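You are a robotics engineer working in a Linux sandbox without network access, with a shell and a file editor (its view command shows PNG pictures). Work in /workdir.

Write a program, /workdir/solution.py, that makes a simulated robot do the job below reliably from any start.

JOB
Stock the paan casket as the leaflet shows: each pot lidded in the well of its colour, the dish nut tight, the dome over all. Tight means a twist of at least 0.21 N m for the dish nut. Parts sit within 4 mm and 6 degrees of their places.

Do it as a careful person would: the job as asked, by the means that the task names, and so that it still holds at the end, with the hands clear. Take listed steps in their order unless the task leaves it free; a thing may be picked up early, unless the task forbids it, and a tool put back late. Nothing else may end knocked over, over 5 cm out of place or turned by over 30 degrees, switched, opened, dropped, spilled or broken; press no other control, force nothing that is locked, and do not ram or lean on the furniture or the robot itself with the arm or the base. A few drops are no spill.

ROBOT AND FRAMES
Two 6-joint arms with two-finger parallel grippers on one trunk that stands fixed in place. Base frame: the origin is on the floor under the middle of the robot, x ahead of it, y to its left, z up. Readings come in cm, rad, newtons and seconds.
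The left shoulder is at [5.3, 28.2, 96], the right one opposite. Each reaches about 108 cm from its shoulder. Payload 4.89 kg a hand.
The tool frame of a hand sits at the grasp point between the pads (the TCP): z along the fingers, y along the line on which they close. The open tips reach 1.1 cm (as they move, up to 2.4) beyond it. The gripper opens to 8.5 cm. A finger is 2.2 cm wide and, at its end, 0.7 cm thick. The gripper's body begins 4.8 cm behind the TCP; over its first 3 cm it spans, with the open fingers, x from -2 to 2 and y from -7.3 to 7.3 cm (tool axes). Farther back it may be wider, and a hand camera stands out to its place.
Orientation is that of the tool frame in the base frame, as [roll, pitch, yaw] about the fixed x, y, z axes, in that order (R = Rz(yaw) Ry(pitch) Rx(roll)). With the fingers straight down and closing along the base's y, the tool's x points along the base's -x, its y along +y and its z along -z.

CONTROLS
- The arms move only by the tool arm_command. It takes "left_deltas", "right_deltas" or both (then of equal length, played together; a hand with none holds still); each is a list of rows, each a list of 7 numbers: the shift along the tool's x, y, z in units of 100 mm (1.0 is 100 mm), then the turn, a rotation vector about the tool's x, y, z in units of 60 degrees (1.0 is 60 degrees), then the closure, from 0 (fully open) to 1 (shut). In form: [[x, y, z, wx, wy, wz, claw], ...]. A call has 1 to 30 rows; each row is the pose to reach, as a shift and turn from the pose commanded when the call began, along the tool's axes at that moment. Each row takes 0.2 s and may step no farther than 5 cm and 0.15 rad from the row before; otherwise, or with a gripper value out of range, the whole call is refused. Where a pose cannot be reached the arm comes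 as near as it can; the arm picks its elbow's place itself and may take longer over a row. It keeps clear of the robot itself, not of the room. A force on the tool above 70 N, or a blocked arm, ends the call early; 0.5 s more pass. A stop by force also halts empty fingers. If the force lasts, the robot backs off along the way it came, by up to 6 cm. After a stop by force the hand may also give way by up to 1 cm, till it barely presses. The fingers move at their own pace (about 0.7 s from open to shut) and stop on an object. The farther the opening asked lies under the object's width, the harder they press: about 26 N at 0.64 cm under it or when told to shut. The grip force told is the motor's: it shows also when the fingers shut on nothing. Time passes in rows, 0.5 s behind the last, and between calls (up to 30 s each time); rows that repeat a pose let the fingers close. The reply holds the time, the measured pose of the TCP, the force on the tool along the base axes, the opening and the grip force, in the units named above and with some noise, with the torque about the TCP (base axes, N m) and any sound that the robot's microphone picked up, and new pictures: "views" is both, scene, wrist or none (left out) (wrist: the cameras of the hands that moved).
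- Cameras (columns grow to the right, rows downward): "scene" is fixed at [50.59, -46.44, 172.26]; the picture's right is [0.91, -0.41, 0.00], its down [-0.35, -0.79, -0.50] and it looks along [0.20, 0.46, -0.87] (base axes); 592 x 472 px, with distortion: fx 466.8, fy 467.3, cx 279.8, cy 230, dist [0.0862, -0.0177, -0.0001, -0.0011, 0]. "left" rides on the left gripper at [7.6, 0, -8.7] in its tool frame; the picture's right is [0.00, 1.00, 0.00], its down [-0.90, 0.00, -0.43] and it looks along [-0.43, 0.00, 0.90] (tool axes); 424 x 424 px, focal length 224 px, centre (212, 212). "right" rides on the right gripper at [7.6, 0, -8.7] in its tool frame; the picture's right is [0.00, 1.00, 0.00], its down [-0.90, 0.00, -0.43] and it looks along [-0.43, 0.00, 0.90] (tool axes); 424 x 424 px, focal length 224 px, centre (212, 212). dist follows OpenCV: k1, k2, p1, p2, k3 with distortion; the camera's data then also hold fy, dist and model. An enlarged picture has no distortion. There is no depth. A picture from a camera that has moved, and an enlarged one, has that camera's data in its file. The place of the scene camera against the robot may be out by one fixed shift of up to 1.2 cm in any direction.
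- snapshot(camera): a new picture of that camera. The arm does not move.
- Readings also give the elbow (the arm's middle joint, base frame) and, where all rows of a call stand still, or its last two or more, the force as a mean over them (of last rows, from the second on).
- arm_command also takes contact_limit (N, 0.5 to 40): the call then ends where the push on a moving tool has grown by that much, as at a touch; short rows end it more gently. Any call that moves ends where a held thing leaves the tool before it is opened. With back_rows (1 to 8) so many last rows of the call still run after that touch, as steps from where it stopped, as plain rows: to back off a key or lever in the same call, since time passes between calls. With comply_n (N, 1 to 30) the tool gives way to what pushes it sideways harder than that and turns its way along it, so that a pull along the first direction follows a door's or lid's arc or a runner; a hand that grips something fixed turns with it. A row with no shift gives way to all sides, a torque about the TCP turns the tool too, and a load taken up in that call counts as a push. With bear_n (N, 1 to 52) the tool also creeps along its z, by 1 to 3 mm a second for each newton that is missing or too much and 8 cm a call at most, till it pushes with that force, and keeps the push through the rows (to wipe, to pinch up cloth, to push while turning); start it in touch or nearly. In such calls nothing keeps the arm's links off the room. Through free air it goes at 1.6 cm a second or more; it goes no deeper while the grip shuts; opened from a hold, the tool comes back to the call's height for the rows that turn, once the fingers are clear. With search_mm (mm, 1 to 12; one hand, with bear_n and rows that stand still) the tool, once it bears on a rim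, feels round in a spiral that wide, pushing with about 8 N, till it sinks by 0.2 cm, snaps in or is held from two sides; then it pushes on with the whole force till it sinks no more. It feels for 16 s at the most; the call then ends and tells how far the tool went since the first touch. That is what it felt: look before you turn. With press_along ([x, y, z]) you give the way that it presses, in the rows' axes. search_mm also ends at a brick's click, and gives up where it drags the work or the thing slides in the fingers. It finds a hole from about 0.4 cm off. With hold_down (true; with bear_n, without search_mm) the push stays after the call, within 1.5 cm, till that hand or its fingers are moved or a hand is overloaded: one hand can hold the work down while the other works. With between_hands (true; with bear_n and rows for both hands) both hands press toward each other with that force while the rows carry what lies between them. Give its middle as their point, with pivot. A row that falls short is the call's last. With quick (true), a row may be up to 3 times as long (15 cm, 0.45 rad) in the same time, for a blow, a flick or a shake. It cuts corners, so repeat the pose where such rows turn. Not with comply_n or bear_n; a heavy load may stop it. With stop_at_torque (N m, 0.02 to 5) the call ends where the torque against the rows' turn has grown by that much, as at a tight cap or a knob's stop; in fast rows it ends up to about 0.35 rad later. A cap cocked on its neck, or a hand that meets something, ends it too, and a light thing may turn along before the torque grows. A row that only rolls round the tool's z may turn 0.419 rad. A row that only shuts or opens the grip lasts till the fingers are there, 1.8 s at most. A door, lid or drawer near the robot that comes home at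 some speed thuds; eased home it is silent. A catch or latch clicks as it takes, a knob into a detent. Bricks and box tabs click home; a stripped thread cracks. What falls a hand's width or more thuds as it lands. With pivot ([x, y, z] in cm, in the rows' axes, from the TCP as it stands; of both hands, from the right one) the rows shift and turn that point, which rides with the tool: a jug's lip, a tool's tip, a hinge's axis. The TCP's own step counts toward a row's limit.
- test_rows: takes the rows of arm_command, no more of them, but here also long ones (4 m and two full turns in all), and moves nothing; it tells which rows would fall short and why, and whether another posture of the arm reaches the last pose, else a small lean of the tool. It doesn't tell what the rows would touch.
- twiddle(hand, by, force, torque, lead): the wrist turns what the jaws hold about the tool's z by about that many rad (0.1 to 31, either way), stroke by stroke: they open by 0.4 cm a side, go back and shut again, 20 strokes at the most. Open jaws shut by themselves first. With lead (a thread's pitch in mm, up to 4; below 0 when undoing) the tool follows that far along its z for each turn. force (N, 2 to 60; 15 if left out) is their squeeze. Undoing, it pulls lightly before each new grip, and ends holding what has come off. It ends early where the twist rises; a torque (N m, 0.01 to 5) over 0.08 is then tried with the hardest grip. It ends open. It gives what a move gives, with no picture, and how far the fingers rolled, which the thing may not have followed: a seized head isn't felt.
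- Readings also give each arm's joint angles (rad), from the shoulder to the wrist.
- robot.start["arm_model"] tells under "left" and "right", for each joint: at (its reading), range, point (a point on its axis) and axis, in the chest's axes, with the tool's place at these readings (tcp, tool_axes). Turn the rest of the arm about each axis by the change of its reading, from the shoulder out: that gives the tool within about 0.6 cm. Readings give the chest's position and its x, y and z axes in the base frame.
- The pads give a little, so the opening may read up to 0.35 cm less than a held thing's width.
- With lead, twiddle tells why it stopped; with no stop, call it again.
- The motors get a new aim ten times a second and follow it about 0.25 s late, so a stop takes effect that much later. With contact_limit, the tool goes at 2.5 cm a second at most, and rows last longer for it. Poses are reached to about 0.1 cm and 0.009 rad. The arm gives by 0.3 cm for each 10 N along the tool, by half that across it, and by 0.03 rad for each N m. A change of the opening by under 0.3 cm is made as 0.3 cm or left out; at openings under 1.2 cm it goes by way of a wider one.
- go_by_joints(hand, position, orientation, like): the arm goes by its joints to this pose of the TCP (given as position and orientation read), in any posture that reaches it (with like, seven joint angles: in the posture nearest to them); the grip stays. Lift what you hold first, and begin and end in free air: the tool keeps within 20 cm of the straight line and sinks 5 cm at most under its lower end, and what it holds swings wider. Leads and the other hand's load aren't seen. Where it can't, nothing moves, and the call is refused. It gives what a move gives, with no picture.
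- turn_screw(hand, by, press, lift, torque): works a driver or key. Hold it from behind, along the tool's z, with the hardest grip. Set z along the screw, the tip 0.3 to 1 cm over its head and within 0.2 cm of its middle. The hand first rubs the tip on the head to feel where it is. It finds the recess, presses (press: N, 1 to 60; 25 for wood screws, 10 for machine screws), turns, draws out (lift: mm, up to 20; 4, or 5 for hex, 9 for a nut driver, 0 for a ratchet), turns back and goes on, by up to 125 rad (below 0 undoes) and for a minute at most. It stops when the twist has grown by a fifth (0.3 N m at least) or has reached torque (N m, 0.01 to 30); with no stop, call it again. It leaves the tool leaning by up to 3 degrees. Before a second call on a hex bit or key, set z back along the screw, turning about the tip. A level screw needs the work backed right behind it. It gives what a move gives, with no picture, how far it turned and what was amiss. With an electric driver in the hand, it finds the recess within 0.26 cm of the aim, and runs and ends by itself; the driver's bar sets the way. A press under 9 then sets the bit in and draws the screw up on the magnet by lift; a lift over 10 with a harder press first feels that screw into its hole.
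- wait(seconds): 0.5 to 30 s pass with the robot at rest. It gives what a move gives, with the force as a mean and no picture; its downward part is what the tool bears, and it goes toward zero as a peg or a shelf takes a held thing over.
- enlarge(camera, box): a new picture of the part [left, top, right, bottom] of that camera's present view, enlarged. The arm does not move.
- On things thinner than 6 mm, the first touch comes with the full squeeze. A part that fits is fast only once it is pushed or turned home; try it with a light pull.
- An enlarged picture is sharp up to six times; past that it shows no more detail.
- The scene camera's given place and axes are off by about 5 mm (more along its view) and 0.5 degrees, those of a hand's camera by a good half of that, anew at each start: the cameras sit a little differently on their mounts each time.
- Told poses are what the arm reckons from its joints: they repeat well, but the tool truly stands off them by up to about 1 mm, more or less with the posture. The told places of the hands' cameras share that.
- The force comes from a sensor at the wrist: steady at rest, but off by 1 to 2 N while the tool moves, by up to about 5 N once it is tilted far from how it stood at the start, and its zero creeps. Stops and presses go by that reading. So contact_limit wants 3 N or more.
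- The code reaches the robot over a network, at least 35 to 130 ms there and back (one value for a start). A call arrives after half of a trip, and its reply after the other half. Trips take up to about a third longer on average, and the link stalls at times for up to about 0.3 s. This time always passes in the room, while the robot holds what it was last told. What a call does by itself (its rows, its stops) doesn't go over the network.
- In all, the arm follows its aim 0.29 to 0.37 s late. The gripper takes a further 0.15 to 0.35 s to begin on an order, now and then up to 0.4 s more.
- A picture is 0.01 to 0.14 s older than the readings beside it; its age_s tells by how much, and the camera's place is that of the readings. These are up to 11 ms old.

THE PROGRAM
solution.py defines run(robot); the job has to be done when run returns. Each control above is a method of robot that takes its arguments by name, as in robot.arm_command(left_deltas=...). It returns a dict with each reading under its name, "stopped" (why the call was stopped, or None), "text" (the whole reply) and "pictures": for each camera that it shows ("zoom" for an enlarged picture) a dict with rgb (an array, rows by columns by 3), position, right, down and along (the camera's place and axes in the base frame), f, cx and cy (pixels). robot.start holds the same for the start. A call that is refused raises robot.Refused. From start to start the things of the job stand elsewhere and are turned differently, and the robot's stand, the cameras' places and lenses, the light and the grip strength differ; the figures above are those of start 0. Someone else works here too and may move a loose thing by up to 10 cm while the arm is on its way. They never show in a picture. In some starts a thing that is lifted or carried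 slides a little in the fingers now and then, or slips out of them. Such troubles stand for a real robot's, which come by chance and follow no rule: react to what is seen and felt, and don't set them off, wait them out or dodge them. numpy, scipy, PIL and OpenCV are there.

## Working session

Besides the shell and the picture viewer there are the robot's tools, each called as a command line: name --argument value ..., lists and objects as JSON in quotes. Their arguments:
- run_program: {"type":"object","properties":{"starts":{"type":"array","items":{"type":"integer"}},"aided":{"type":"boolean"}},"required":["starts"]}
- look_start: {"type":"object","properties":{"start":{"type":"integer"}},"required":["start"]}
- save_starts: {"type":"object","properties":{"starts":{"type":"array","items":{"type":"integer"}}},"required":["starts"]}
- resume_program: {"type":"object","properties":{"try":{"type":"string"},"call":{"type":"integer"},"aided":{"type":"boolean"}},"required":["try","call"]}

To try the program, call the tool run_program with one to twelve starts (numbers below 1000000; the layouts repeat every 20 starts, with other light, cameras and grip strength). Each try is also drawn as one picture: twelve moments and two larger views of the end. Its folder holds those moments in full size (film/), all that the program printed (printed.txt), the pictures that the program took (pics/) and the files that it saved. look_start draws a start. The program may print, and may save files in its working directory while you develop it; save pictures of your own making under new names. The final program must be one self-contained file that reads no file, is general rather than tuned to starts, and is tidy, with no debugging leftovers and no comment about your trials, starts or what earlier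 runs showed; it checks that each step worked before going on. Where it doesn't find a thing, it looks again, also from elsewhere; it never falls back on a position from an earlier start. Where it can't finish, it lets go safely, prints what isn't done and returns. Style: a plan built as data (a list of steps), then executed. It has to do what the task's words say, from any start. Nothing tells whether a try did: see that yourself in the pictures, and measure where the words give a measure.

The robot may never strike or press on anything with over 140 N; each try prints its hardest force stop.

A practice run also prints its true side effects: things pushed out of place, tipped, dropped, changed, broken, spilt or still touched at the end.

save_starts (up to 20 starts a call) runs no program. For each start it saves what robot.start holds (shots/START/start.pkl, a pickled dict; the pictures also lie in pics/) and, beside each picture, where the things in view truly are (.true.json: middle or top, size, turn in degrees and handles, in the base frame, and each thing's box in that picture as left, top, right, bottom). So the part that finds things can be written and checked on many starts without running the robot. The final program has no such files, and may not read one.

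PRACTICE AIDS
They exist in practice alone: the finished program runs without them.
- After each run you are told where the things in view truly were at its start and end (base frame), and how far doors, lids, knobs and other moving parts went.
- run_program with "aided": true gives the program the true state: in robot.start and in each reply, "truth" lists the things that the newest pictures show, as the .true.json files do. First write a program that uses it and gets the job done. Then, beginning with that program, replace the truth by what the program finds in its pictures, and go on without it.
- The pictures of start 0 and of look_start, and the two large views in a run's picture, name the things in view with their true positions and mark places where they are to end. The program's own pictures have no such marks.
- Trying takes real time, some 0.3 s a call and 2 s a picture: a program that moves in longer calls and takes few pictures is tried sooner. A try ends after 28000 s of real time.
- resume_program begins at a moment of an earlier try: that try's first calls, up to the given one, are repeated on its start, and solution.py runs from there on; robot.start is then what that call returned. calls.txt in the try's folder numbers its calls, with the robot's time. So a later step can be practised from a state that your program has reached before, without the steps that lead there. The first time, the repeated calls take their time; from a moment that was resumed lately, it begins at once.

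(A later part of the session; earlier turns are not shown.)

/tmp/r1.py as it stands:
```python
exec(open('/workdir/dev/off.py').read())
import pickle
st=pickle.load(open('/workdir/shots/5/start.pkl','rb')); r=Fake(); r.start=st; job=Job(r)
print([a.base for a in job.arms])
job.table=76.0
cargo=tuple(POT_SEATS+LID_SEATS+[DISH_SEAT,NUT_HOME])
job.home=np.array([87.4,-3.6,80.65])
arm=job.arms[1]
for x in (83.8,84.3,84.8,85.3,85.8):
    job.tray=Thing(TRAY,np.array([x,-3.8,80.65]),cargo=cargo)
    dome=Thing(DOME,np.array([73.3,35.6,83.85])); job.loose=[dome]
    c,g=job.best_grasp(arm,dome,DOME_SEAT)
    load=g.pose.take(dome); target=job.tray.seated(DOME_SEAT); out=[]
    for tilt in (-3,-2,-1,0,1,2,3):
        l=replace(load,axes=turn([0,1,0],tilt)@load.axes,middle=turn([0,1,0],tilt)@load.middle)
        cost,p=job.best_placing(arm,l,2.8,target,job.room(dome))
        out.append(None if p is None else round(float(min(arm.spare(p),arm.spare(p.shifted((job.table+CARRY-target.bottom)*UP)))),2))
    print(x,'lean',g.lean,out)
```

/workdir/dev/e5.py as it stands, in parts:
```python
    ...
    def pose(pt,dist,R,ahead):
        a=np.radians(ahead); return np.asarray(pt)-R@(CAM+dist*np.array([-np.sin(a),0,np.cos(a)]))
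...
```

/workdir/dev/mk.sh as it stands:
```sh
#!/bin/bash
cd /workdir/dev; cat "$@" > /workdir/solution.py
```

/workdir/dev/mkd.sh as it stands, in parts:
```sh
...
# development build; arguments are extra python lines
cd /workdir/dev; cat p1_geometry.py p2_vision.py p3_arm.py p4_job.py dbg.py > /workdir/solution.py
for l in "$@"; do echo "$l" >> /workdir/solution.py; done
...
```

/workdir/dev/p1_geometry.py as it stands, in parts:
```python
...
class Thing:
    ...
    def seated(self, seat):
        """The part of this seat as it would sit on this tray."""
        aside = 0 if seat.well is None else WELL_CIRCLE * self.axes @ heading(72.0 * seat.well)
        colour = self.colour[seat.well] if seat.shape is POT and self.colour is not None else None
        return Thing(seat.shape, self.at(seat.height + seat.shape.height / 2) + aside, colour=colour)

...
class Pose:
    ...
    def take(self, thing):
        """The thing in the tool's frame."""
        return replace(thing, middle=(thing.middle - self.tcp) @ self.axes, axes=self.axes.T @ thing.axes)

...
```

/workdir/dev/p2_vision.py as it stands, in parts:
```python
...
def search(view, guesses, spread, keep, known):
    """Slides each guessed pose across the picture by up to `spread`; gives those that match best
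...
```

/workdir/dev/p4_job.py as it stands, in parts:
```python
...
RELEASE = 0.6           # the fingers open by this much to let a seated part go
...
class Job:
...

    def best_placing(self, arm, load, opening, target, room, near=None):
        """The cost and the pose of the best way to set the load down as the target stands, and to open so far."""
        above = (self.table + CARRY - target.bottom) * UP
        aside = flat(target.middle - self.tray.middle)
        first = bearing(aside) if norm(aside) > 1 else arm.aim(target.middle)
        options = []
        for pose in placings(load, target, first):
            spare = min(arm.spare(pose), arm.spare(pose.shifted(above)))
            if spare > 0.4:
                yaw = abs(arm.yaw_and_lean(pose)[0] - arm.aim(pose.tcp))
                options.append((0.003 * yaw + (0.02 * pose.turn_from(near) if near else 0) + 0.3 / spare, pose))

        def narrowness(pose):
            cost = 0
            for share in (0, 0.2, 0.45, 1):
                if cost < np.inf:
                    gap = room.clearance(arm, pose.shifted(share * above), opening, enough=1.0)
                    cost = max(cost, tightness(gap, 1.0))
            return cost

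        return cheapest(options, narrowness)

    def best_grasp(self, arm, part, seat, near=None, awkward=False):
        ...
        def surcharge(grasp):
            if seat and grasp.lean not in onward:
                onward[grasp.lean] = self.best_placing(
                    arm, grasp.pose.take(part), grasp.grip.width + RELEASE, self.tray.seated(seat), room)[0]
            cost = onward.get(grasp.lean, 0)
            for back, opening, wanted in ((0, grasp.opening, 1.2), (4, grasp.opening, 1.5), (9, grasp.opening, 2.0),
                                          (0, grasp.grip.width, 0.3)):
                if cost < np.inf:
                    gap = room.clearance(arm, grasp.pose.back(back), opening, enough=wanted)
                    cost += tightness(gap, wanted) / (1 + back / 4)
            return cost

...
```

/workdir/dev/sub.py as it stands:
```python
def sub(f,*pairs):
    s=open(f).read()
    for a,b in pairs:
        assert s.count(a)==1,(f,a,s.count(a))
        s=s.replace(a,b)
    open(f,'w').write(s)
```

```bash
cd /workdir/dev; cat > /tmp/r2.py <<'E'
import re,glob,numpy as np,collections
D=collections.defaultdict(list); L=collections.defaultdict(collections.Counter)
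for f in sorted(glob.glob('/workdir/runs/02[028]_*/log.txt')):
    lean=None
    for l in open(f):
        m=re.search(r'grasp \w+ <(\w+) .* t(\d+) s.*w[\d.]+ lean(-?\d+) bite',l)
        if m: last=(m.group(1),int(m.group(3)))
        m=re.search(r'load <(\w+) .*in hand \[.*?\] \[(.*?)\]',l)
        if m: ax=np.array(m.group(2).split(),float)
        if '= line_up' in l:
            D[last[0]].append(np.degrees(np.arctan2(-ax[0],-ax[2]))-last[1]); L[last[0]][last[1]]+=1
for k,v in D.items(): print(k,len(v),np.round(np.percentile(v,[0,5,25,50,75,95,100]),1),sorted(L[k].items()))
E
./py /tmp/r2.py
```

```text
pot 155 [-0.8 -0.4  0.   0.   0.   0.6  6.1] [(-20, 4), (-10, 8), (0, 115), (10, 18), (20, 8), (30, 2)]
lid 160 [-1.1 -0.6 -0.6 -0.   0.   0.6  3.4] [(-20, 2), (-10, 2), (0, 133), (10, 18), (20, 5)]
dish 30 [-0.8 -0.6 -0.6 -0.1 -0.   0.2  0.6] [(0, 23), (10, 6), (20, 1)]
nut 28 [-1.9 -1.8 -1.2 -0.6 -0.6  0.   0. ] [(0, 17), (10, 4), (30, 2), (45, 2), (60, 3)]
dome 30 [-1.1 -0.6  0.   0.   0.5  1.1  1.1] [(0, 21), (10, 9)]
```

```bash
cd /workdir/dev; cat > /tmp/e.py <<'E'
from sub import sub
sub('p4_job.py',
('''    def best_placing(self, arm, load, opening, target, room, near=None):
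        """The cost and the pose of the best way to set the load down as the target stands, and to open so far."""
''','''    def best_placing(self, arm, load, opening, target, room, near=None, caution=0.3):
        """The cost and the pose of the best way to set the load down as the target stands, and to open so far.

        `caution` weighs against poses at the end of the arm's reach.
        """
'''),
('''if near else 0) + 0.3 / spare, pose))''','''if near else 0) + caution / spare, pose))'''),
('''                onward[grasp.lean] = self.best_placing(
                    arm, grasp.pose.take(part), grasp.grip.width + RELEASE, self.tray.seated(seat), room)[0]
''','''                onward[grasp.lean] = self.best_placing(arm, grasp.pose.take(part), grasp.grip.width + RELEASE,
                                                       self.tray.seated(seat), room, caution=1.2)[0]
'''))
E
./py /tmp/e.py; ./py /tmp/r1.py; ./mk.sh p1_geometry.py p2_vision.py p3_arm.py p4_job.py; awk 'length>120' ../solution.py; ./py /tmp/unused.py; cp ../solution.py old/final_candidate4.py; diff old/final_candidate3.py ../solution.py
```

```text
[array([  6.02, -41.98,  95.99]), array([ 6.02, 42.02, 95.99])]
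83.8 lean 10 [0.58, 1.03, 1.47, 1.92, 2.37, 2.81, 3.25]
84.3 lean 20 [4.81, 5.24, 5.66, 6.08, 6.5, 6.91, 7.32]
84.8 lean 20 [4.4, 4.83, 5.25, 5.67, 6.09, 6.5, 6.91]
85.3 lean 20 [3.99, 4.41, 4.84, 5.26, 5.67, 6.08, 6.49]
85.8 lean 20 [3.57, 4.0, 4.42, 4.84, 5.26, 5.67, 6.08]
used once: []
1421,1422c1421,1425
<     def best_placing(self, arm, load, opening, target, room, near=None):
<         """The cost and the pose of the best way to set the load down as the target stands, and to open so far."""
---
>     def best_placing(self, arm, load, opening, target, room, near=None, caution=0.3):
>         """The cost and the pose of the best way to set the load down as the target stands, and to open so far.
> 
>         `caution` weighs against poses at the end of the arm's reach.
>         """
1431c1434
<                 options.append((0.003 * yaw + (0.02 * pose.turn_from(near) if near else 0) + 0.3 / spare, pose))
---
>                 options.append((0.003 * yaw + (0.02 * pose.turn_from(near) if near else 0) + caution / spare, pose))
1467,1468c1470,1471
<                 onward[grasp.lean] = self.best_placing(
<                     arm, grasp.pose.take(part), grasp.grip.width + RELEASE, self.tray.seated(seat), room)[0]
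---
>                 onward[grasp.lean] = self.best_placing(arm, grasp.pose.take(part), grasp.grip.width + RELEASE,
>                                                        self.tray.seated(seat), room, caution=1.2)[0]
```

run_program --starts '[4010,4011,4012,4013,4014,4015,4016,4017,4018,4019,4025]'

```text
start 4010: the program ran to its end; ended at 988 s after 399 calls; force stops 0; side effects: none; picture: runs/036_start4010/film.png
truly, at the start (base frame, cm): paan casket tray middle [77.8, 0.7, 80.6], turned 12.0 degrees; white pot middle [75.7, -22.1, 78.5], turned -180.0 degrees; pot lid middle [58.5, 39.7, 78.0], turned 11.0 degrees; blue pot middle [60.6, -43.2, 78.5], turned -88.0 degrees; pot lid middle [65.5, 15.2, 78.0], turned -95.0 degrees; red pot middle [55.1, -14.9, 77.7], turned -113.0 degrees; pot lid middle [68.2, 28.5, 78.0], turned -149.0 degrees; green pot middle [73.9, -15.2, 78.1], turned 36.0 degrees; pot lid middle [74.4, 18.5, 78.0], turned -15.0 degrees; yellow pot middle [62.4, -19.9, 78.5], turned -41.0 degrees; pot lid middle [54.9, 31.4, 77.7], turned -99.0 degrees; leaf dish middle [70.5, -34.8, 77.6], turned 98.0 degrees; casket dome middle [73.9, 43.2, 83.6], turned -82.0 degrees; dish nut middle [73.6, -45.4, 77.5], turned 78.0 degrees; dome board middle [67.0, 30.0, 76.4], turned -90.0 degrees; pot board middle [67.8, -31.9, 76.4], turned -88.0 degrees
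truly, at the end (base frame, cm): paan casket tray middle [77.7, 0.7, 80.6], turned 5.0 degrees; white pot middle [77.2, 5.6, 78.2], turned -104.0 degrees; pot lid middle [77.2, 5.6, 80.5], turned -41.0 degrees; blue pot middle [72.9, 1.8, 78.2], turned -69.0 degrees; pot lid middle [72.9, 1.9, 80.5], turned -110.0 degrees; pot lid middle [82.2, 2.8, 80.5], turned -28.0 degrees; yellow pot middle [82.2, 2.7, 78.2], turned -41.0 degrees; leaf dish middle [77.7, 0.7, 83.2], turned 128.0 degrees; casket dome middle [77.6, 0.8, 83.5], turned -116.0 degrees; dish nut middle [77.7, 0.7, 84.7], turned 98.0 degrees; pot board middle [67.8, -31.9, 76.4], turned -88.0 degrees; dome board middle [67.0, 30.0, 76.4], turned -90.0 degrees
the casket is stocked and closed

start 4011: the program ran to its end; ended at 1014 s after 394 calls; force stops 0; side effects: none; picture: runs/036_start4011/film.png
truly, at the start (base frame, cm): paan casket tray middle [75.2, -9.9, 80.6], turned -98.0 degrees; white pot middle [56.1, -36.0, 78.2], turned 170.0 degrees; pot lid middle [59.6, 14.9, 78.0], turned -92.0 degrees; blue pot middle [55.7, -28.7, 78.2], turned 127.0 degrees; pot lid middle [56.9, 4.6, 77.8], turned -169.0 degrees; red pot middle [64.0, -24.2, 78.2], turned 123.0 degrees; pot lid middle [67.1, 13.7, 78.0], turned -92.0 degrees; green pot middle [71.1, -26.5, 78.5], turned -61.0 degrees; pot lid middle [65.5, 5.6, 78.0], turned -62.0 degrees; yellow pot middle [70.6, -56.1, 78.3], turned 87.0 degrees; pot lid middle [77.6, 8.1, 78.0], turned -146.0 degrees; leaf dish middle [62.6, -45.5, 77.6], turned -178.0 degrees; casket dome middle [69.6, 34.6, 83.8], turned -108.0 degrees; dish nut middle [76.5, -51.5, 77.5], turned -171.0 degrees; dome board middle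 [67.3, 20.2, 76.4], turned -92.0 degrees; pot board middle [68.2, -40.4, 76.4], turned -89.0 degrees
truly, at the end (base frame, cm): paan casket tray middle [75.2, -9.9, 80.6], turned -106.0 degrees; pot lid middle [72.1, -6.0, 80.5], turned -114.0 degrees; blue pot middle [77.9, -5.8, 78.2], turned 168.0 degrees; red pot middle [72.1, -6.0, 78.2], turned -20.0 degrees; pot lid middle [77.9, -5.8, 80.5], turned -67.0 degrees; green pot middle [70.6, -11.6, 78.2], turned -58.0 degrees; pot lid middle [70.5, -11.6, 80.5], turned -66.0 degrees; leaf dish middle [75.2, -9.9, 83.2], turned -151.0 degrees; casket dome middle [75.2, -9.8, 83.5], turned -141.0 degrees; dish nut middle [75.2, -9.9, 84.7], turned -161.0 degrees; pot board middle [68.2, -40.4, 76.4], turned -89.0 degrees
the casket is stocked and closed

start 4012: the program ran to its end; ended at 1236 s after 448 calls; force stops 0; side effects: none; picture: runs/036_start4012/film.png
truly, at the start (base frame, cm): paan casket tray middle [78.9, -1.2, 80.6], turned 175.0 degrees; white pot middle [73.5, -46.8, 78.5], turned -118.0 degrees; pot lid middle [55.2, 17.4, 77.8], turned 140.0 degrees; blue pot middle [57.4, -50.3, 78.5], turned 47.0 degrees; pot lid middle [64.7, 9.2, 77.8], turned 171.0 degrees; red pot middle [62.2, -22.7, 78.5], turned -23.0 degrees; pot lid middle [65.8, 16.1, 78.0], turned 170.0 degrees; green pot middle [76.3, -22.2, 78.5], turned -96.0 degrees; pot lid middle [55.3, 10.6, 77.8], turned -8.0 degrees; yellow pot middle [54.5, -35.7, 78.2], turned 106.0 degrees; pot lid middle [74.5, 19.5, 78.0], turned -90.0 degrees; leaf dish middle [70.8, -35.3, 77.6], turned -88.0 degrees; casket dome middle [60.3, 33.6, 83.8], turned -177.0 degrees; dish nut middle [70.3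, -19.6, 77.1], turned 56.0 degrees; pot board middle [66.5, -35.4, 76.4], turned -88.0 degrees; dome board middle [67.0, 25.0, 76.4], turned -90.0 degrees
truly, at the end (base frame, cm): paan casket tray middle [78.9, -1.2, 80.6], turned 165.0 degrees; white pot middle [77.7, -6.0, 78.2], turned -42.0 degrees; pot lid middle [73.9, -1.4, 80.5], turned 102.0 degrees; red pot middle [82.7, 1.9, 78.2], turned 10.0 degrees; pot lid middle [77.1, 3.4, 80.5], turned 156.0 degrees; green pot middle [77.1, 3.4, 78.2], turned -156.0 degrees; yellow pot middle [73.9, -1.5, 78.2], turned 107.0 degrees; pot lid middle [82.7, 2.0, 80.5], turned -88.0 degrees; leaf dish middle [78.9, -1.2, 83.2], turned -72.0 degrees; casket dome middle [78.9, -1.2, 83.5], turned 156.0 degrees; dish nut middle [78.9, -1.2, 84.7], turned -20.0 degrees; pot board middle [66.5, -35.4, 76.4], turned -88.0 degrees; dome board middle [67.0, 25.0, 76.4], turned -90.0 degrees
put a lid on each pot: the fingers didn't close on a part 1.34 cm wide
the casket is stocked and closed

start 4013: the program ran to its end; ended at 1120 s after 439 calls; force stops 0; side effects: none; picture: runs/036_start4013/film.png
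truly, at the start (base frame, cm): paan casket tray middle [75.3, 5.2, 80.6], turned -97.0 degrees; white pot middle [63.1, -36.5, 78.5], turned -80.0 degrees; pot lid middle [69.7, 22.5, 78.0], turned -173.0 degrees; blue pot middle [55.1, -39.5, 78.2], turned -29.0 degrees; pot lid middle [76.6, 21.0, 77.8], turned 110.0 degrees; red pot middle [63.0, -13.4, 78.5], turned 148.0 degrees; pot lid middle [55.3, 32.4, 77.7], turned -168.0 degrees; green pot middle [69.6, -12.2, 78.5], turned -106.0 degrees; pot lid middle [56.4, 22.0, 78.0], turned -74.0 degrees; yellow pot middle [60.8, -30.3, 78.5], turned -155.0 degrees; pot lid middle [73.2, 31.5, 78.0], turned -84.0 degrees; leaf dish middle [71.0, -23.4, 77.6], turned -89.0 degrees; casket dome middle [65.3, 50.1, 83.8], turned -156.0 degrees; dish nut middle [78.5, -35.0, 77.2], turned 108.0 degrees; pot board middle [66.7, -23.5, 76.4], turned -89.0 degrees; dome board middle [67.2, 36.7, 76.4], turned -90.0 degrees
truly, at the end (base frame, cm): paan casket tray middle [75.2, 4.9, 80.6], turned -107.0 degrees; pot lid middle [78.1, 8.9, 80.5], turned -158.0 degrees; blue pot middle [78.0, 8.9, 78.2], turned -22.0 degrees; red pot middle [72.3, 8.8, 78.2], turned 66.0 degrees; pot lid middle [70.6, 3.3, 80.5], turned 164.0 degrees; green pot middle [70.6, 3.3, 78.2], turned -100.0 degrees; pot lid middle [72.3, 8.8, 80.5], turned -89.0 degrees; leaf dish middle [75.3, 4.9, 83.2], turned -79.0 degrees; casket dome middle [75.3, 4.9, 83.5], turned 165.0 degrees; dish nut middle [75.2, 4.9, 84.7], turned 118.0 degrees; dome board middle [67.2, 36.7, 76.4], turned -90.0 degrees; pot board middle [66.7, -23.4, 76.4], turned -89.0 degrees
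put each pot into the well of its colour: the fingers didn't close on a part 4.05 cm wide
the casket is stocked and closed

start 4014: the program ran to its end; ended at 1377 s after 479 calls; force stops 0; side effects: none; picture: runs/036_start4014/film.png
truly, at the start (base frame, cm): paan casket tray middle [73.6, -5.7, 80.6], turned -160.0 degrees; white pot middle [65.8, -29.3, 78.5], turned -117.0 degrees; pot lid middle [65.7, 19.5, 78.0], turned 87.0 degrees; blue pot middle [71.6, -44.7, 78.5], turned -112.0 degrees; pot lid middle [68.1, 12.5, 78.0], turned 82.0 degrees; red pot middle [62.3, -23.0, 78.3], turned -73.0 degrees; pot lid middle [72.0, 23.0, 78.0], turned -137.0 degrees; green pot middle [78.5, -23.3, 78.5], turned 64.0 degrees; pot lid middle [79.4, 13.9, 78.0], turned -163.0 degrees; yellow pot middle [62.3, -36.8, 78.2], turned 139.0 degrees; pot lid middle [80.2, 23.2, 78.0], turned -82.0 degrees; leaf dish middle [83.1, -36.0, 77.6], turned 162.0 degrees; casket dome middle [65.3, 38.7, 83.8], turned -114.0 degrees; dish nut middle [77.6, -49.6, 77.1], turned -12.0 degrees; pot board middle [74.4, -34.0, 76.4], turned -89.0 degrees; dome board middle [72.0, 27.7, 76.4], turned -82.0 degrees
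truly, at the end (base frame, cm): paan casket tray middle [73.5, -5.6, 80.6], turned -161.0 degrees; pot lid middle [74.9, -0.9, 80.5], turned 33.0 degrees; red pot middle [75.0, -0.9, 78.2], turned 0.0 degrees; pot lid middle [69.5, -2.8, 80.5], turned -152.0 degrees; green pot middle [69.5, -2.8, 78.2], turned 40.0 degrees; yellow pot middle [69.6, -8.6, 78.2], turned 177.0 degrees; pot lid middle [69.6, -8.6, 80.5], turned -89.0 degrees; leaf dish middle [73.6, -5.7, 83.2], turned -175.0 degrees; casket dome middle [73.6, -5.7, 83.5], turned -149.0 degrees; dish nut middle [73.5, -5.6, 84.7], turned 70.0 degrees; pot board middle [74.4, -34.0, 76.4], turned -89.0 degrees
put a lid on each pot: the lift was stopped (stopped in row 7 (left hand): the held thing left the tool; the commanded pose is now the measured one)
put a lid on each pot: the lift was stopped (stopped in row 13 (left hand): the held thing left the tool; the commanded pose is now the measured one)
the casket is stocked and closed

start 4015: the program ran to its end; ended at 1036 s after 416 calls; force stops 0; side effects: none; picture: runs/036_start4015/film.png
truly, at the start (base frame, cm): paan casket tray middle [76.8, -9.0, 80.6], turned -147.0 degrees; white pot middle [72.2, -26.8, 78.5], turned -126.0 degrees; pot lid middle [64.5, 14.5, 78.0], turned -90.0 degrees; blue pot middle [68.1, -50.9, 78.5], turned 36.0 degrees; pot lid middle [82.2, 9.8, 78.0], turned -86.0 degrees; red pot middle [64.8, -29.5, 78.5], turned -122.0 degrees; pot lid middle [71.5, 16.8, 78.0], turned -51.0 degrees; green pot middle [79.6, -27.1, 78.5], turned 57.0 degrees; pot lid middle [76.5, 8.0, 78.0], turned -90.0 degrees; yellow pot middle [64.4, -40.4, 78.5], turned 6.0 degrees; pot lid middle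 [84.2, 18.8, 77.7], turned -26.0 degrees; leaf dish middle [81.6, -42.9, 77.5], turned 85.0 degrees; casket dome middle [74.1, 30.9, 83.8], turned -2.0 degrees; dish nut middle [61.8, -48.8, 77.5], turned 157.0 degrees; pot board middle [70.2, -41.3, 76.4], turned -89.0 degrees; dome board middle [72.0, 20.0, 76.4], turned -90.0 degrees
truly, at the end (base frame, cm): paan casket tray middle [76.7, -9.0, 80.6], turned -152.0 degrees; pot lid middle [77.4, -4.2, 80.5], turned -130.0 degrees; red pot middle [77.4, -4.2, 78.2], turned -39.0 degrees; pot lid middle [73.2, -12.5, 80.5], turned -85.0 degrees; green pot middle [72.2, -6.8, 78.2], turned 15.0 degrees; pot lid middle [72.3, -6.8, 80.5], turned -101.0 degrees; yellow pot middle [73.3, -12.5, 78.2], turned 48.0 degrees; leaf dish middle [76.7, -8.9, 83.2], turned 109.0 degrees; casket dome middle [76.7, -8.9, 83.5], turned -31.0 degrees; dish nut middle [76.7, -9.0, 84.7], turned 170.0 degrees; pot board middle [70.2, -41.3, 76.4], turned -89.0 degrees
put each pot into the well of its colour: the fingers didn't close on a part 4.05 cm wide
the casket is stocked and closed

start 4016: the program ran to its end; ended at 1018 s after 400 calls; force stops 0; side effects: none; picture: runs/036_start4016/film.png
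truly, at the start (base frame, cm): paan casket tray middle [70.8, 2.5, 80.6], turned -91.0 degrees; white pot middle [58.2, -26.6, 78.5], turned -17.0 degrees; pot lid middle [55.5, 17.6, 77.7], turned 1.0 degrees; blue pot middle [51.5, -41.9, 78.5], turned 129.0 degrees; pot lid middle [72.2, 19.5, 78.0], turned -110.0 degrees; red pot middle [51.3, -19.6, 78.5], turned -97.0 degrees; pot lid middle [74.0, 33.8, 77.7], turned 97.0 degrees; green pot middle [63.3, -15.4, 78.5], turned 42.0 degrees; pot lid middle [58.7, 29.0, 78.0], turned -49.0 degrees; yellow pot middle [54.5, -33.7, 78.5], turned -90.0 degrees; pot lid middle [69.3, 27.9, 78.0], turned -91.0 degrees; leaf dish middle [72.9, -32.0, 77.6], turned -1.0 degrees; casket dome middle [57.9, 44.8, 83.8], turned -168.0 degrees; dish nut middle [64.7, -45.9, 76.8], turned -157.0 degrees; pot board middle [62.0, -30.0, 76.4], turned -90.0 degrees; dome board middle [61.9, 33.6, 76.4], turned -91.0 degrees
truly, at the end (base frame, cm): paan casket tray middle [70.8, 2.4, 80.6], turned -98.0 degrees; blue pot middle [73.0, 6.8, 78.2], turned -135.0 degrees; red pot middle [67.2, 5.9, 78.2], turned -152.0 degrees; pot lid middle [66.4, 0.1, 80.5], turned 66.0 degrees; green pot middle [66.4, 0.1, 78.2], turned 44.0 degrees; pot lid middle [67.2, 5.9, 80.5], turned -79.0 degrees; pot lid middle [73.0, 6.8, 80.5], turned -72.0 degrees; leaf dish middle [70.8, 2.4, 83.2], turned 35.0 degrees; casket dome middle [70.7, 2.4, 83.5], turned 152.0 degrees; dish nut middle [70.8, 2.4, 84.7], turned -58.0 degrees; dome board middle [61.9, 33.6, 76.4], turned -91.0 degrees; pot board middle [62.2, -30.0, 76.4], turned -89.0 degrees
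the casket is stocked and closed

start 4017: the program ran to its end; ended at 1061 s after 404 calls; force stops 0; side effects: none; picture: runs/036_start4017/film.png
truly, at the start (base frame, cm): paan casket tray middle [75.9, 9.0, 80.6], turned -44.0 degrees; white pot middle [80.2, -33.9, 78.5], turned -49.0 degrees; pot lid middle [60.2, 28.4, 77.7], turned 107.0 degrees; blue pot middle [62.3, -28.0, 78.5], turned 180.0 degrees; pot lid middle [67.6, 28.8, 78.0], turned -90.0 degrees; red pot middle [71.0, -33.6, 78.5], turned 110.0 degrees; pot lid middle [73.8, 33.6, 78.0], turned -8.0 degrees; green pot middle [71.9, -11.0, 78.5], turned -94.0 degrees; pot lid middle [75.8, 26.9, 78.0], turned -97.0 degrees; yellow pot middle [59.8, -9.6, 78.2], turned -121.0 degrees; pot lid middle [82.2, 28.4, 78.0], turned 28.0 degrees; leaf dish middle [83.0, -19.6, 77.5], turned 170.0 degrees; casket dome middle [71.3, 54.8, 83.8], turned -49.0 degrees; dish nut middle [65.4, -16.3, 77.5], turned 103.0 degrees; pot board middle [71.4, -22.1, 76.4], turned -94.0 degrees; dome board middle [72.2, 40.8, 76.4], turned -90.0 degrees
truly, at the end (base frame, cm): paan casket tray middle [75.9, 9.0, 80.6], turned -48.0 degrees; white pot middle [79.5, 12.3, 78.2], turned -17.0 degrees; blue pot middle [73.8, 13.5, 78.2], turned -81.0 degrees; pot lid middle [73.9, 13.5, 80.5], turned -111.0 degrees; red pot middle [71.0, 8.6, 78.2], turned 137.0 degrees; pot lid middle [79.4, 12.2, 80.5], turned -16.0 degrees; pot lid middle [71.0, 8.6, 80.5], turned -119.0 degrees; leaf dish middle [75.8, 8.9, 83.2], turned -163.0 degrees; casket dome middle [75.9, 9.0, 83.5], turned -87.0 degrees; dish nut middle [75.9, 9.0, 84.7], turned 100.0 degrees; dome board middle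 [72.2, 40.8, 76.4], turned -90.0 degrees
the casket is stocked and closed

start 4018: the program ran to its end; ended at 1044 s after 420 calls; force stops 0; side effects: none; picture: runs/036_start4018/film.png
truly, at the start (base frame, cm): paan casket tray middle [87.1, 3.0, 80.6], turned 176.0 degrees; white pot middle [72.7, -18.4, 78.5], turned 121.0 degrees; pot lid middle [68.9, 29.4, 78.0], turned -96.0 degrees; blue pot middle [67.7, -38.1, 78.5], turned 179.0 degrees; pot lid middle [67.0, 21.7, 78.0], turned -167.0 degrees; red pot middle [65.6, -15.9, 78.2], turned -97.0 degrees; pot lid middle [80.1, 30.1, 78.0], turned 70.0 degrees; green pot middle [84.4, -16.1, 78.5], turned -16.0 degrees; pot lid middle [80.1, 21.7, 78.0], turned -96.0 degrees; yellow pot middle [87.2, -41.5, 78.3], turned 164.0 degrees; pot lid middle [86.8, 24.8, 78.0], turned 128.0 degrees; leaf dish middle [83.7, -29.3, 77.6], turned -177.0 degrees; casket dome middle [77.9, 44.3, 83.8], turned -27.0 degrees; dish nut middle [79.6, -44.2, 77.5], turned -173.0 degrees; dome board middle [76.9, 34.1, 76.4], turned -96.0 degrees; pot board middle [76.5, -29.2, 76.4], turned -95.0 degrees
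truly, at the end (base frame, cm): paan casket tray middle [83.3, 3.0, 80.6], turned 162.0 degrees; pot lid middle [81.8, 7.7, 80.5], turned -123.0 degrees; pot lid middle [78.3, 2.9, 80.5], turned 170.0 degrees; red pot middle [87.2, 5.9, 78.2], turned 126.0 degrees; green pot middle [81.7, 7.7, 78.2], turned -82.0 degrees; pot lid middle [87.3, 5.9, 80.5], turned -100.0 degrees; yellow pot middle [78.4, 3.0, 78.2], turned 170.0 degrees; leaf dish middle [83.3, 3.0, 83.2], turned -151.0 degrees; casket dome middle [83.3, 3.0, 83.5], turned -58.0 degrees; dish nut middle [83.3, 3.0, 84.7], turned -159.0 degrees
the casket is stocked and closed

start 4019: the program ran to its end; ended at 1041 s after 421 calls; force stops 0; side effects: none; picture: runs/036_start4019/film.png
truly, at the start (base frame, cm): paan casket tray middle [66.0, -4.9, 80.6], turned -75.0 degrees; white pot middle [69.2, -19.1, 78.3], turned -99.0 degrees; pot lid middle [53.6, 31.9, 78.0], turned -31.0 degrees; blue pot middle [59.7, -48.4, 78.5], turned 94.0 degrees; pot lid middle [73.0, 14.0, 77.8], turned -6.0 degrees; red pot middle [55.9, -20.1, 78.5], turned 0.0 degrees; pot lid middle [51.0, 17.4, 77.8], turned 117.0 degrees; green pot middle [54.7, -38.8, 78.5], turned -82.0 degrees; pot lid middle [62.6, 20.2, 78.0], turned 28.0 degrees; yellow pot middle [55.9, -31.7, 78.5], turned -24.0 degrees; pot lid middle [70.3, 22.1, 78.0], turned 67.0 degrees; leaf dish middle [74.0, -40.5, 77.5], turned -77.0 degrees; casket dome middle [68.1, 39.4, 83.8], turned -83.0 degrees; dish nut middle [65.7, -50.9, 76.8], turned -106.0 degrees; pot board middle [62.0, -35.0, 76.4], turned -90.0 degrees; dome board middle [62.5, 29.6, 76.4], turned -89.0 degrees
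truly, at the end (base frame, cm): paan casket tray middle [65.9, -4.9, 80.6], turned -77.0 degrees; white pot middle [70.6, -3.8, 78.2], turned 5.0 degrees; pot lid middle [66.3, 0.0, 80.5], turned -85.0 degrees; blue pot middle [66.2, 0.0, 78.2], turned -174.0 degrees; red pot middle [61.4, -3.0, 78.2], turned -32.0 degrees; pot lid middle [62.7, -8.6, 80.5], turned 49.0 degrees; green pot middle [62.7, -8.6, 78.2], turned -35.0 degrees; pot lid middle [61.4, -3.0, 80.5], turned -1.0 degrees; pot lid middle [70.6, -3.7, 80.5], turned 41.0 degrees; leaf dish middle [65.9, -4.9, 83.2], turned -72.0 degrees; casket dome middle [65.8, -4.9, 83.5], turned -121.0 degrees; dish nut middle [65.9, -4.9, 84.7], turned -19.0 degrees; pot board middle [62.0, -35.0, 76.4], turned -90.0 degrees; dome board middle [62.5, 29.6, 76.4], turned -89.0 degrees
put each pot into the well of its colour: the right arm fell short of its goal (stopped in row 7 (right hand): the held thing left the tool; the commanded pose is now the measured one)
the casket is stocked and closed

start 4025: the program ran to its end; ended at 1277 s after 465 calls; force stops 0; side effects: none; picture: runs/036_start4025/film.png
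truly, at the start (base frame, cm): paan casket tray middle [87.4, -3.6, 80.6], turned 3.0 degrees; white pot middle [76.5, -24.4, 78.5], turned -161.0 degrees; pot lid middle [71.0, 21.5, 78.0], turned -94.0 degrees; blue pot middle [68.5, -25.8, 78.5], turned 53.0 degrees; pot lid middle [73.5, 14.8, 78.0], turned -94.0 degrees; red pot middle [84.7, -20.1, 78.5], turned 55.0 degrees; pot lid middle [88.6, 31.6, 78.0], turned 9.0 degrees; green pot middle [85.4, -47.1, 78.5], turned 33.0 degrees; pot lid middle [66.0, 11.5, 77.7], turned -1.0 degrees; yellow pot middle [72.1, -36.5, 78.5], turned 147.0 degrees; pot lid middle [79.0, 13.2, 78.0], turned 83.0 degrees; leaf dish middle [87.5, -33.1, 77.6], turned 89.0 degrees; casket dome middle [73.3, 35.6, 83.8], turned 148.0 degrees; dish nut middle [76.5, -44.3, 77.5], turned -162.0 degrees; dome board middle [78.8, 26.5, 76.4], turned -94.0 degrees; pot board middle [78.6, -34.5, 76.4], turned -93.0 degrees
truly, at the end (base frame, cm): paan casket tray middle [84.7, -3.6, 80.6], turned -13.0 degrees; white pot middle [85.8, 1.2, 78.2], turned -105.0 degrees; blue pot middle [80.5, -1.1, 78.2], turned 34.0 degrees; pot lid middle [85.8, 1.2, 80.5], turned -140.0 degrees; red pot middle [81.0, -6.9, 78.2], turned 105.0 degrees; pot lid middle [81.1, -6.9, 80.5], turned 101.0 degrees; pot lid middle [80.5, -1.1, 80.5], turned 64.0 degrees; leaf dish middle [84.7, -3.6, 83.2], turned 94.0 degrees; casket dome middle [84.8, -3.5, 83.5], turned 120.0 degrees; dish nut middle [84.7, -3.6, 84.7], turned -167.0 degrees
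put each pot into the well of its colour: the lift was stopped (stopped in row 7 (right hand): the held thing left the tool; the commanded pose is now the measured one)
put a lid on each pot: the fingers didn't close on a part 1.34 cm wide
the casket is stocked and closed
```

```bash
cd /workdir/dev; diff old/final_candidate4.py ../solution.py && echo same; cat > /tmp/w.py <<'E'
import numpy as np,glob,os,json,cv2
B=dict(y=18,w=90,b=162,r=234,g=306)
R={4010:((77.7,0.7,5),dict(w=(77.2,5.6),b=(72.9,1.8),y=(82.2,2.7))),
4011:((75.2,-9.9,-106),dict(b=(77.9,-5.8),r=(72.1,-6.0),g=(70.6,-11.6))),
4012:((78.9,-1.2,165),dict(w=(77.7,-6.0),r=(82.7,1.9),g=(77.1,3.4),y=(73.9,-1.5))),
4013:((75.2,4.9,-107),dict(b=(78.0,8.9),r=(72.3,8.8),g=(70.6,3.3))),
4014:((73.5,-5.6,-161),dict(r=(75.0,-0.9),g=(69.5,-2.8),y=(69.6,-8.6))),
4015:((76.7,-9.0,-152),dict(r=(77.4,-4.2),g=(72.2,-6.8),y=(73.3,-12.5))),
4016:((70.8,2.4,-98),dict(b=(73.0,6.8),r=(67.2,5.9),g=(66.4,0.1))),
4017:((75.9,9.0,-48),dict(w=(79.5,12.3),b=(73.8,13.5),r=(71.0,8.6))),
4018:((83.3,3.0,162),dict(r=(87.2,5.9),g=(81.7,7.7),y=(78.4,3.0))),
4019:((65.9,-4.9,-77),dict(w=(70.6,-3.8),b=(66.2,0.0),r=(61.4,-3.0),g=(62.7,-8.6))),
4025:((84.7,-3.6,-13),dict(w=(85.8,1.2),b=(80.5,-1.1),r=(81.0,-6.9)))}
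ims=[[],[]]
for s,((x,y,a),p) in R.items():
    print(s,{k:round(float(np.hypot(v[0]-x-4.89*np.cos(np.radians(a+B[k])),v[1]-y-4.89*np.sin(np.radians(a+B[k])))),2) for k,v in p.items()})
    fs=sorted(glob.glob('/workdir/runs/036_start%d/pics/*.png'%s),key=lambda f:int(os.path.basename(f).split('_')[0]))
    if not fs: print(' no pics'); continue
    snaps=[i for i,f in enumerate(fs) if 'zoom' not in f and 'zoom' in fs[i-1]]
    lefts=[i for i in snaps[:-3] if 'left' in fs[i]]
    rest=''.join(k for k in B if k not in p)
    for row,i in zip(ims,(lefts[-5],snaps[-3])):
        im=cv2.resize(cv2.imread(fs[i-1])[::-1,::-1],(400,400)); cv2.putText(im,'%d %s %s'%(s,os.path.basename(fs[i-1])[:3],rest),(3,16),0,0.6,(0,255,255),2); row.append(im)
for n,row in enumerate(ims):
    if row:
        row+= [row[0]*0]*(12-len(row)); cv2.imwrite('/tmp/c%d.png'%n,np.vstack([np.hstack(row[k:k+4]) for k in (0,4,8)]))
E
./py /tmp/w.py; cat ../runs/036_*/printed.txt | sort | uniq -c | cut -c1-150
```

```text
same
4010 {'w': 0.08, 'b': 0.04, 'y': 0.09}
4011 {'b': 0.06, 'r': 0.1, 'g': 0.03}
4012 {'w': 0.1, 'r': 0.02, 'g': 0.06, 'y': 0.12}
4013 {'b': 0.01, 'r': 0.04, 'g': 0.02}
4014 {'r': 0.07, 'g': 0.01, 'y': 0.06}
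4015 {'r': 0.05, 'g': 0.12, 'y': 0.02}
4016 {'b': 0.06, 'r': 0.13, 'g': 0.08}
4017 {'w': 0.04, 'b': 0.12, 'r': 0.12}
4018 {'r': 0.06, 'g': 0.1, 'y': 0.01}
4019 {'w': 0.06, 'b': 0.13, 'r': 0.01, 'g': 0.01}
4025 {'w': 0.04, 'b': 0.02, 'r': 0.09}
      2 put a lid on each pot: the fingers didn't close on a part 1.34 cm wide
      1 put a lid on each pot: the lift was stopped (stopped in row 13 (left hand): the held thing left the tool; the commanded pose is now the measur
      1 put a lid on each pot: the lift was stopped (stopped in row 7 (left hand): the held thing left the tool; the commanded pose is now the measure
      2 put each pot into the well of its colour: the fingers didn't close on a part 4.05 cm wide
      1 put each pot into the well of its colour: the lift was stopped (stopped in row 7 (right hand): the held thing left the tool; the commanded pos
      1 put each pot into the well of its colour: the right arm fell short of its goal (stopped in row 7 (right hand): the held thing left the tool; t
     11 the casket is stocked and closed
```

View /tmp/c0.png

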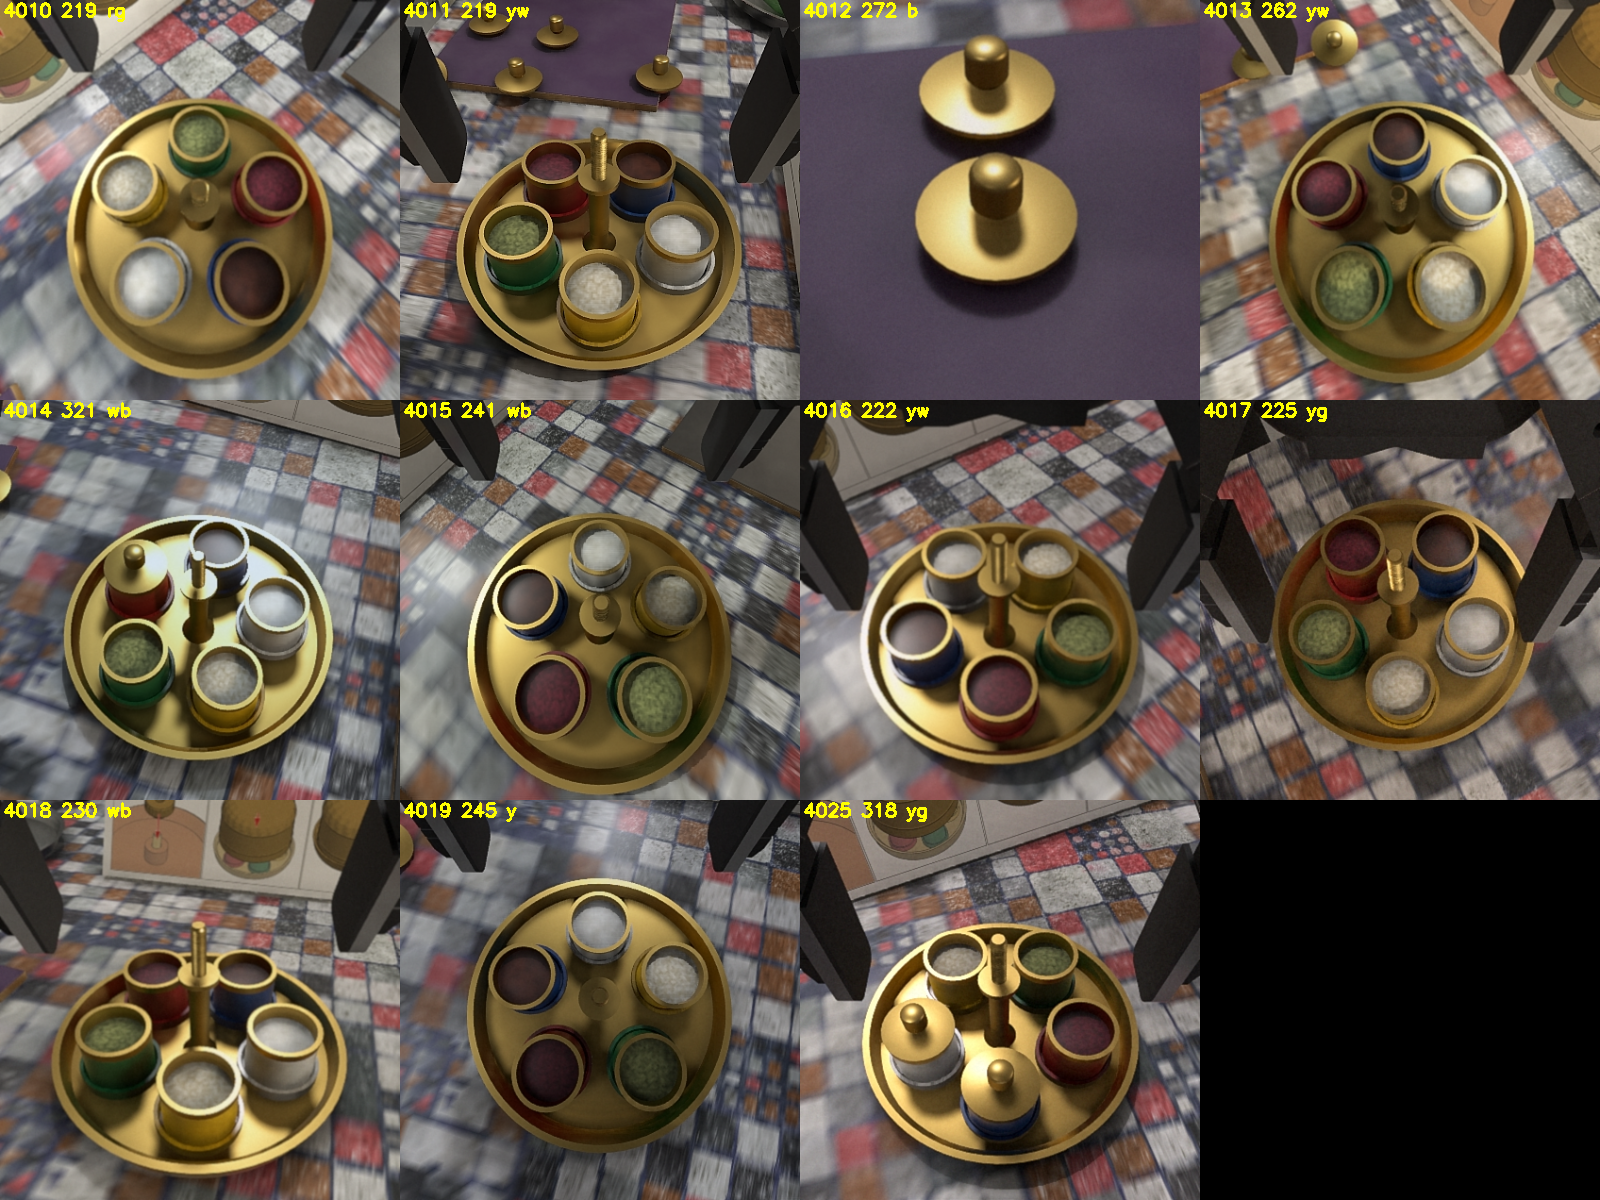

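View /tmp/c1.png

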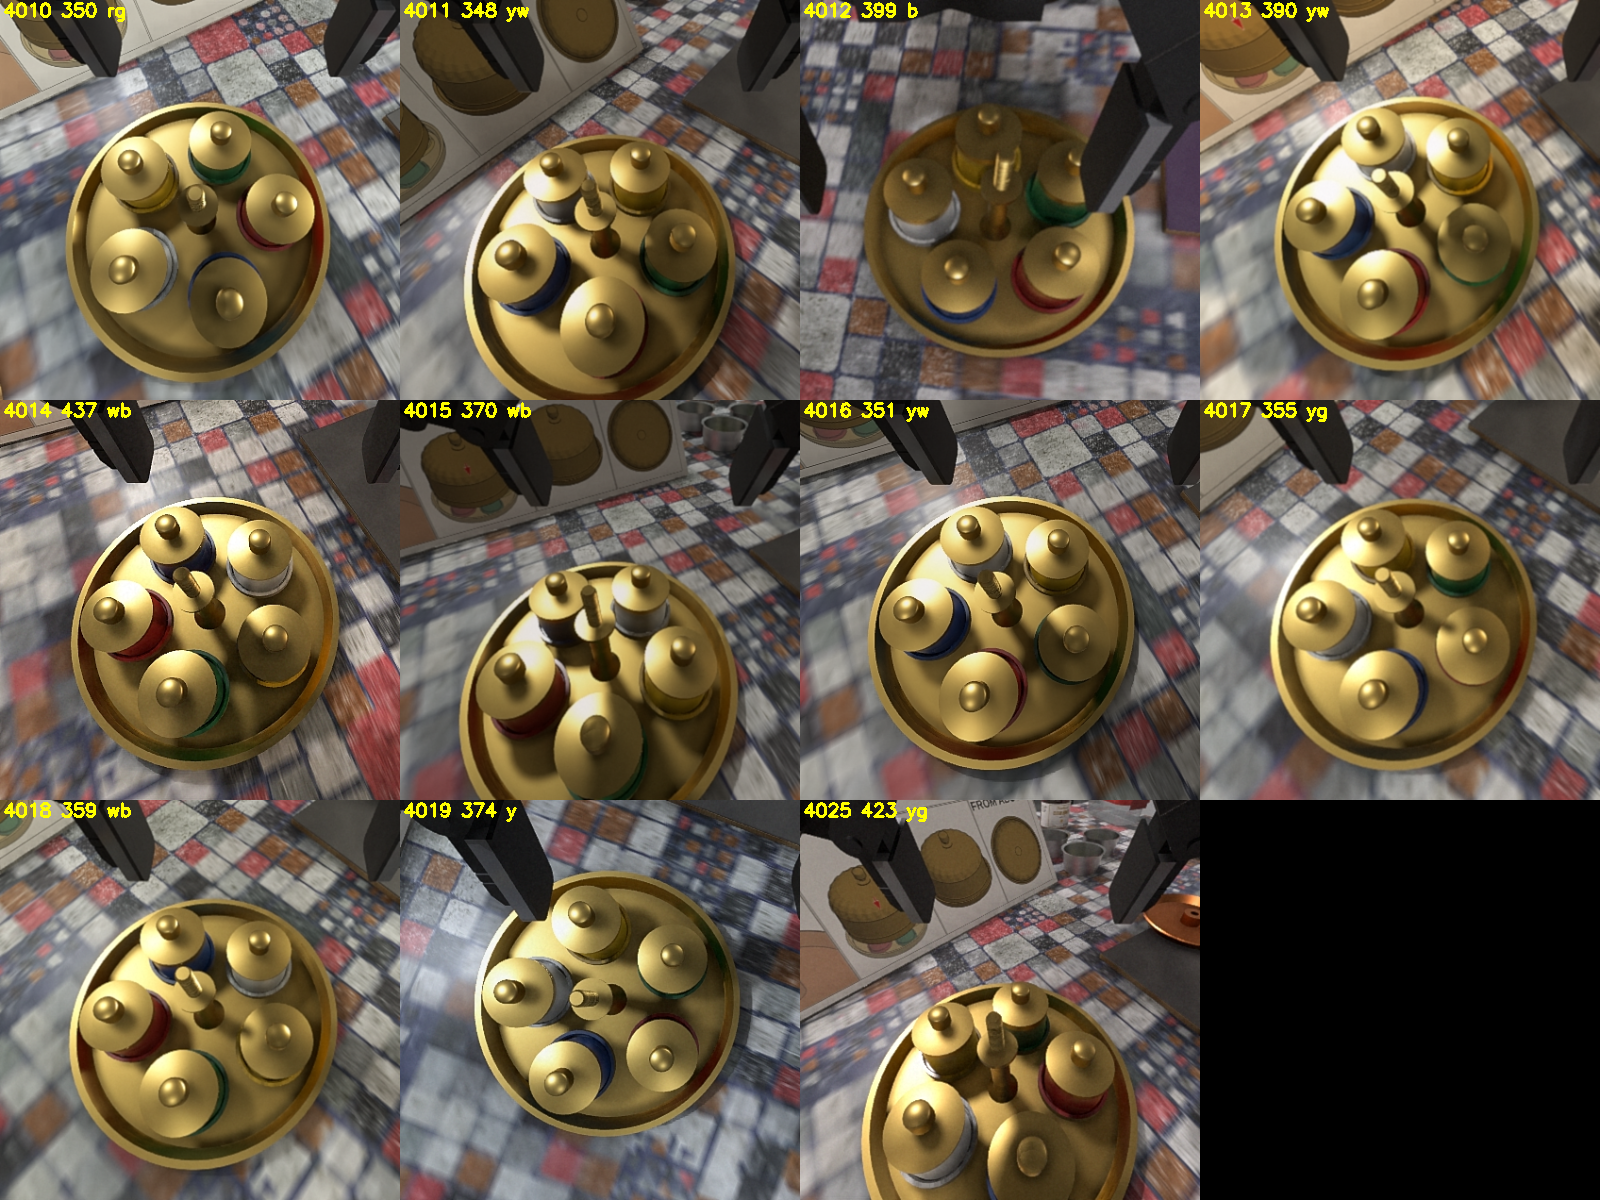

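```bash
cd /workdir; cmp solution.py runs/036_start4025/solution.py && echo "identical to the tried file"; grep -n -i "open(\|pickle\|imwrite\|imread\|truth\|debug\|todo\|trial\|start [0-9]\|earlier run\|sleep" solution.py; echo ---; grep -n "print(\|^import\|^from" solution.py; python -m py_compile solution.py && wc -l solution.py
```

```text
identical to the tried file
---
6:import itertools
7:from copy import copy
8:from dataclasses import dataclass, field, replace
9:from functools import lru_cache
11:import cv2
12:import numpy as np
13:from numpy.lib.stride_tricks import sliding_window_view
14:from scipy.spatial.transform import Rotation
1914:            print(f"{step.text}: {trouble}")
1925:            print("not done:", "; ".join(left.text for left in PLAN[number:-1]))
1928:    print("the casket is stocked and closed")
1928 solution.py
```

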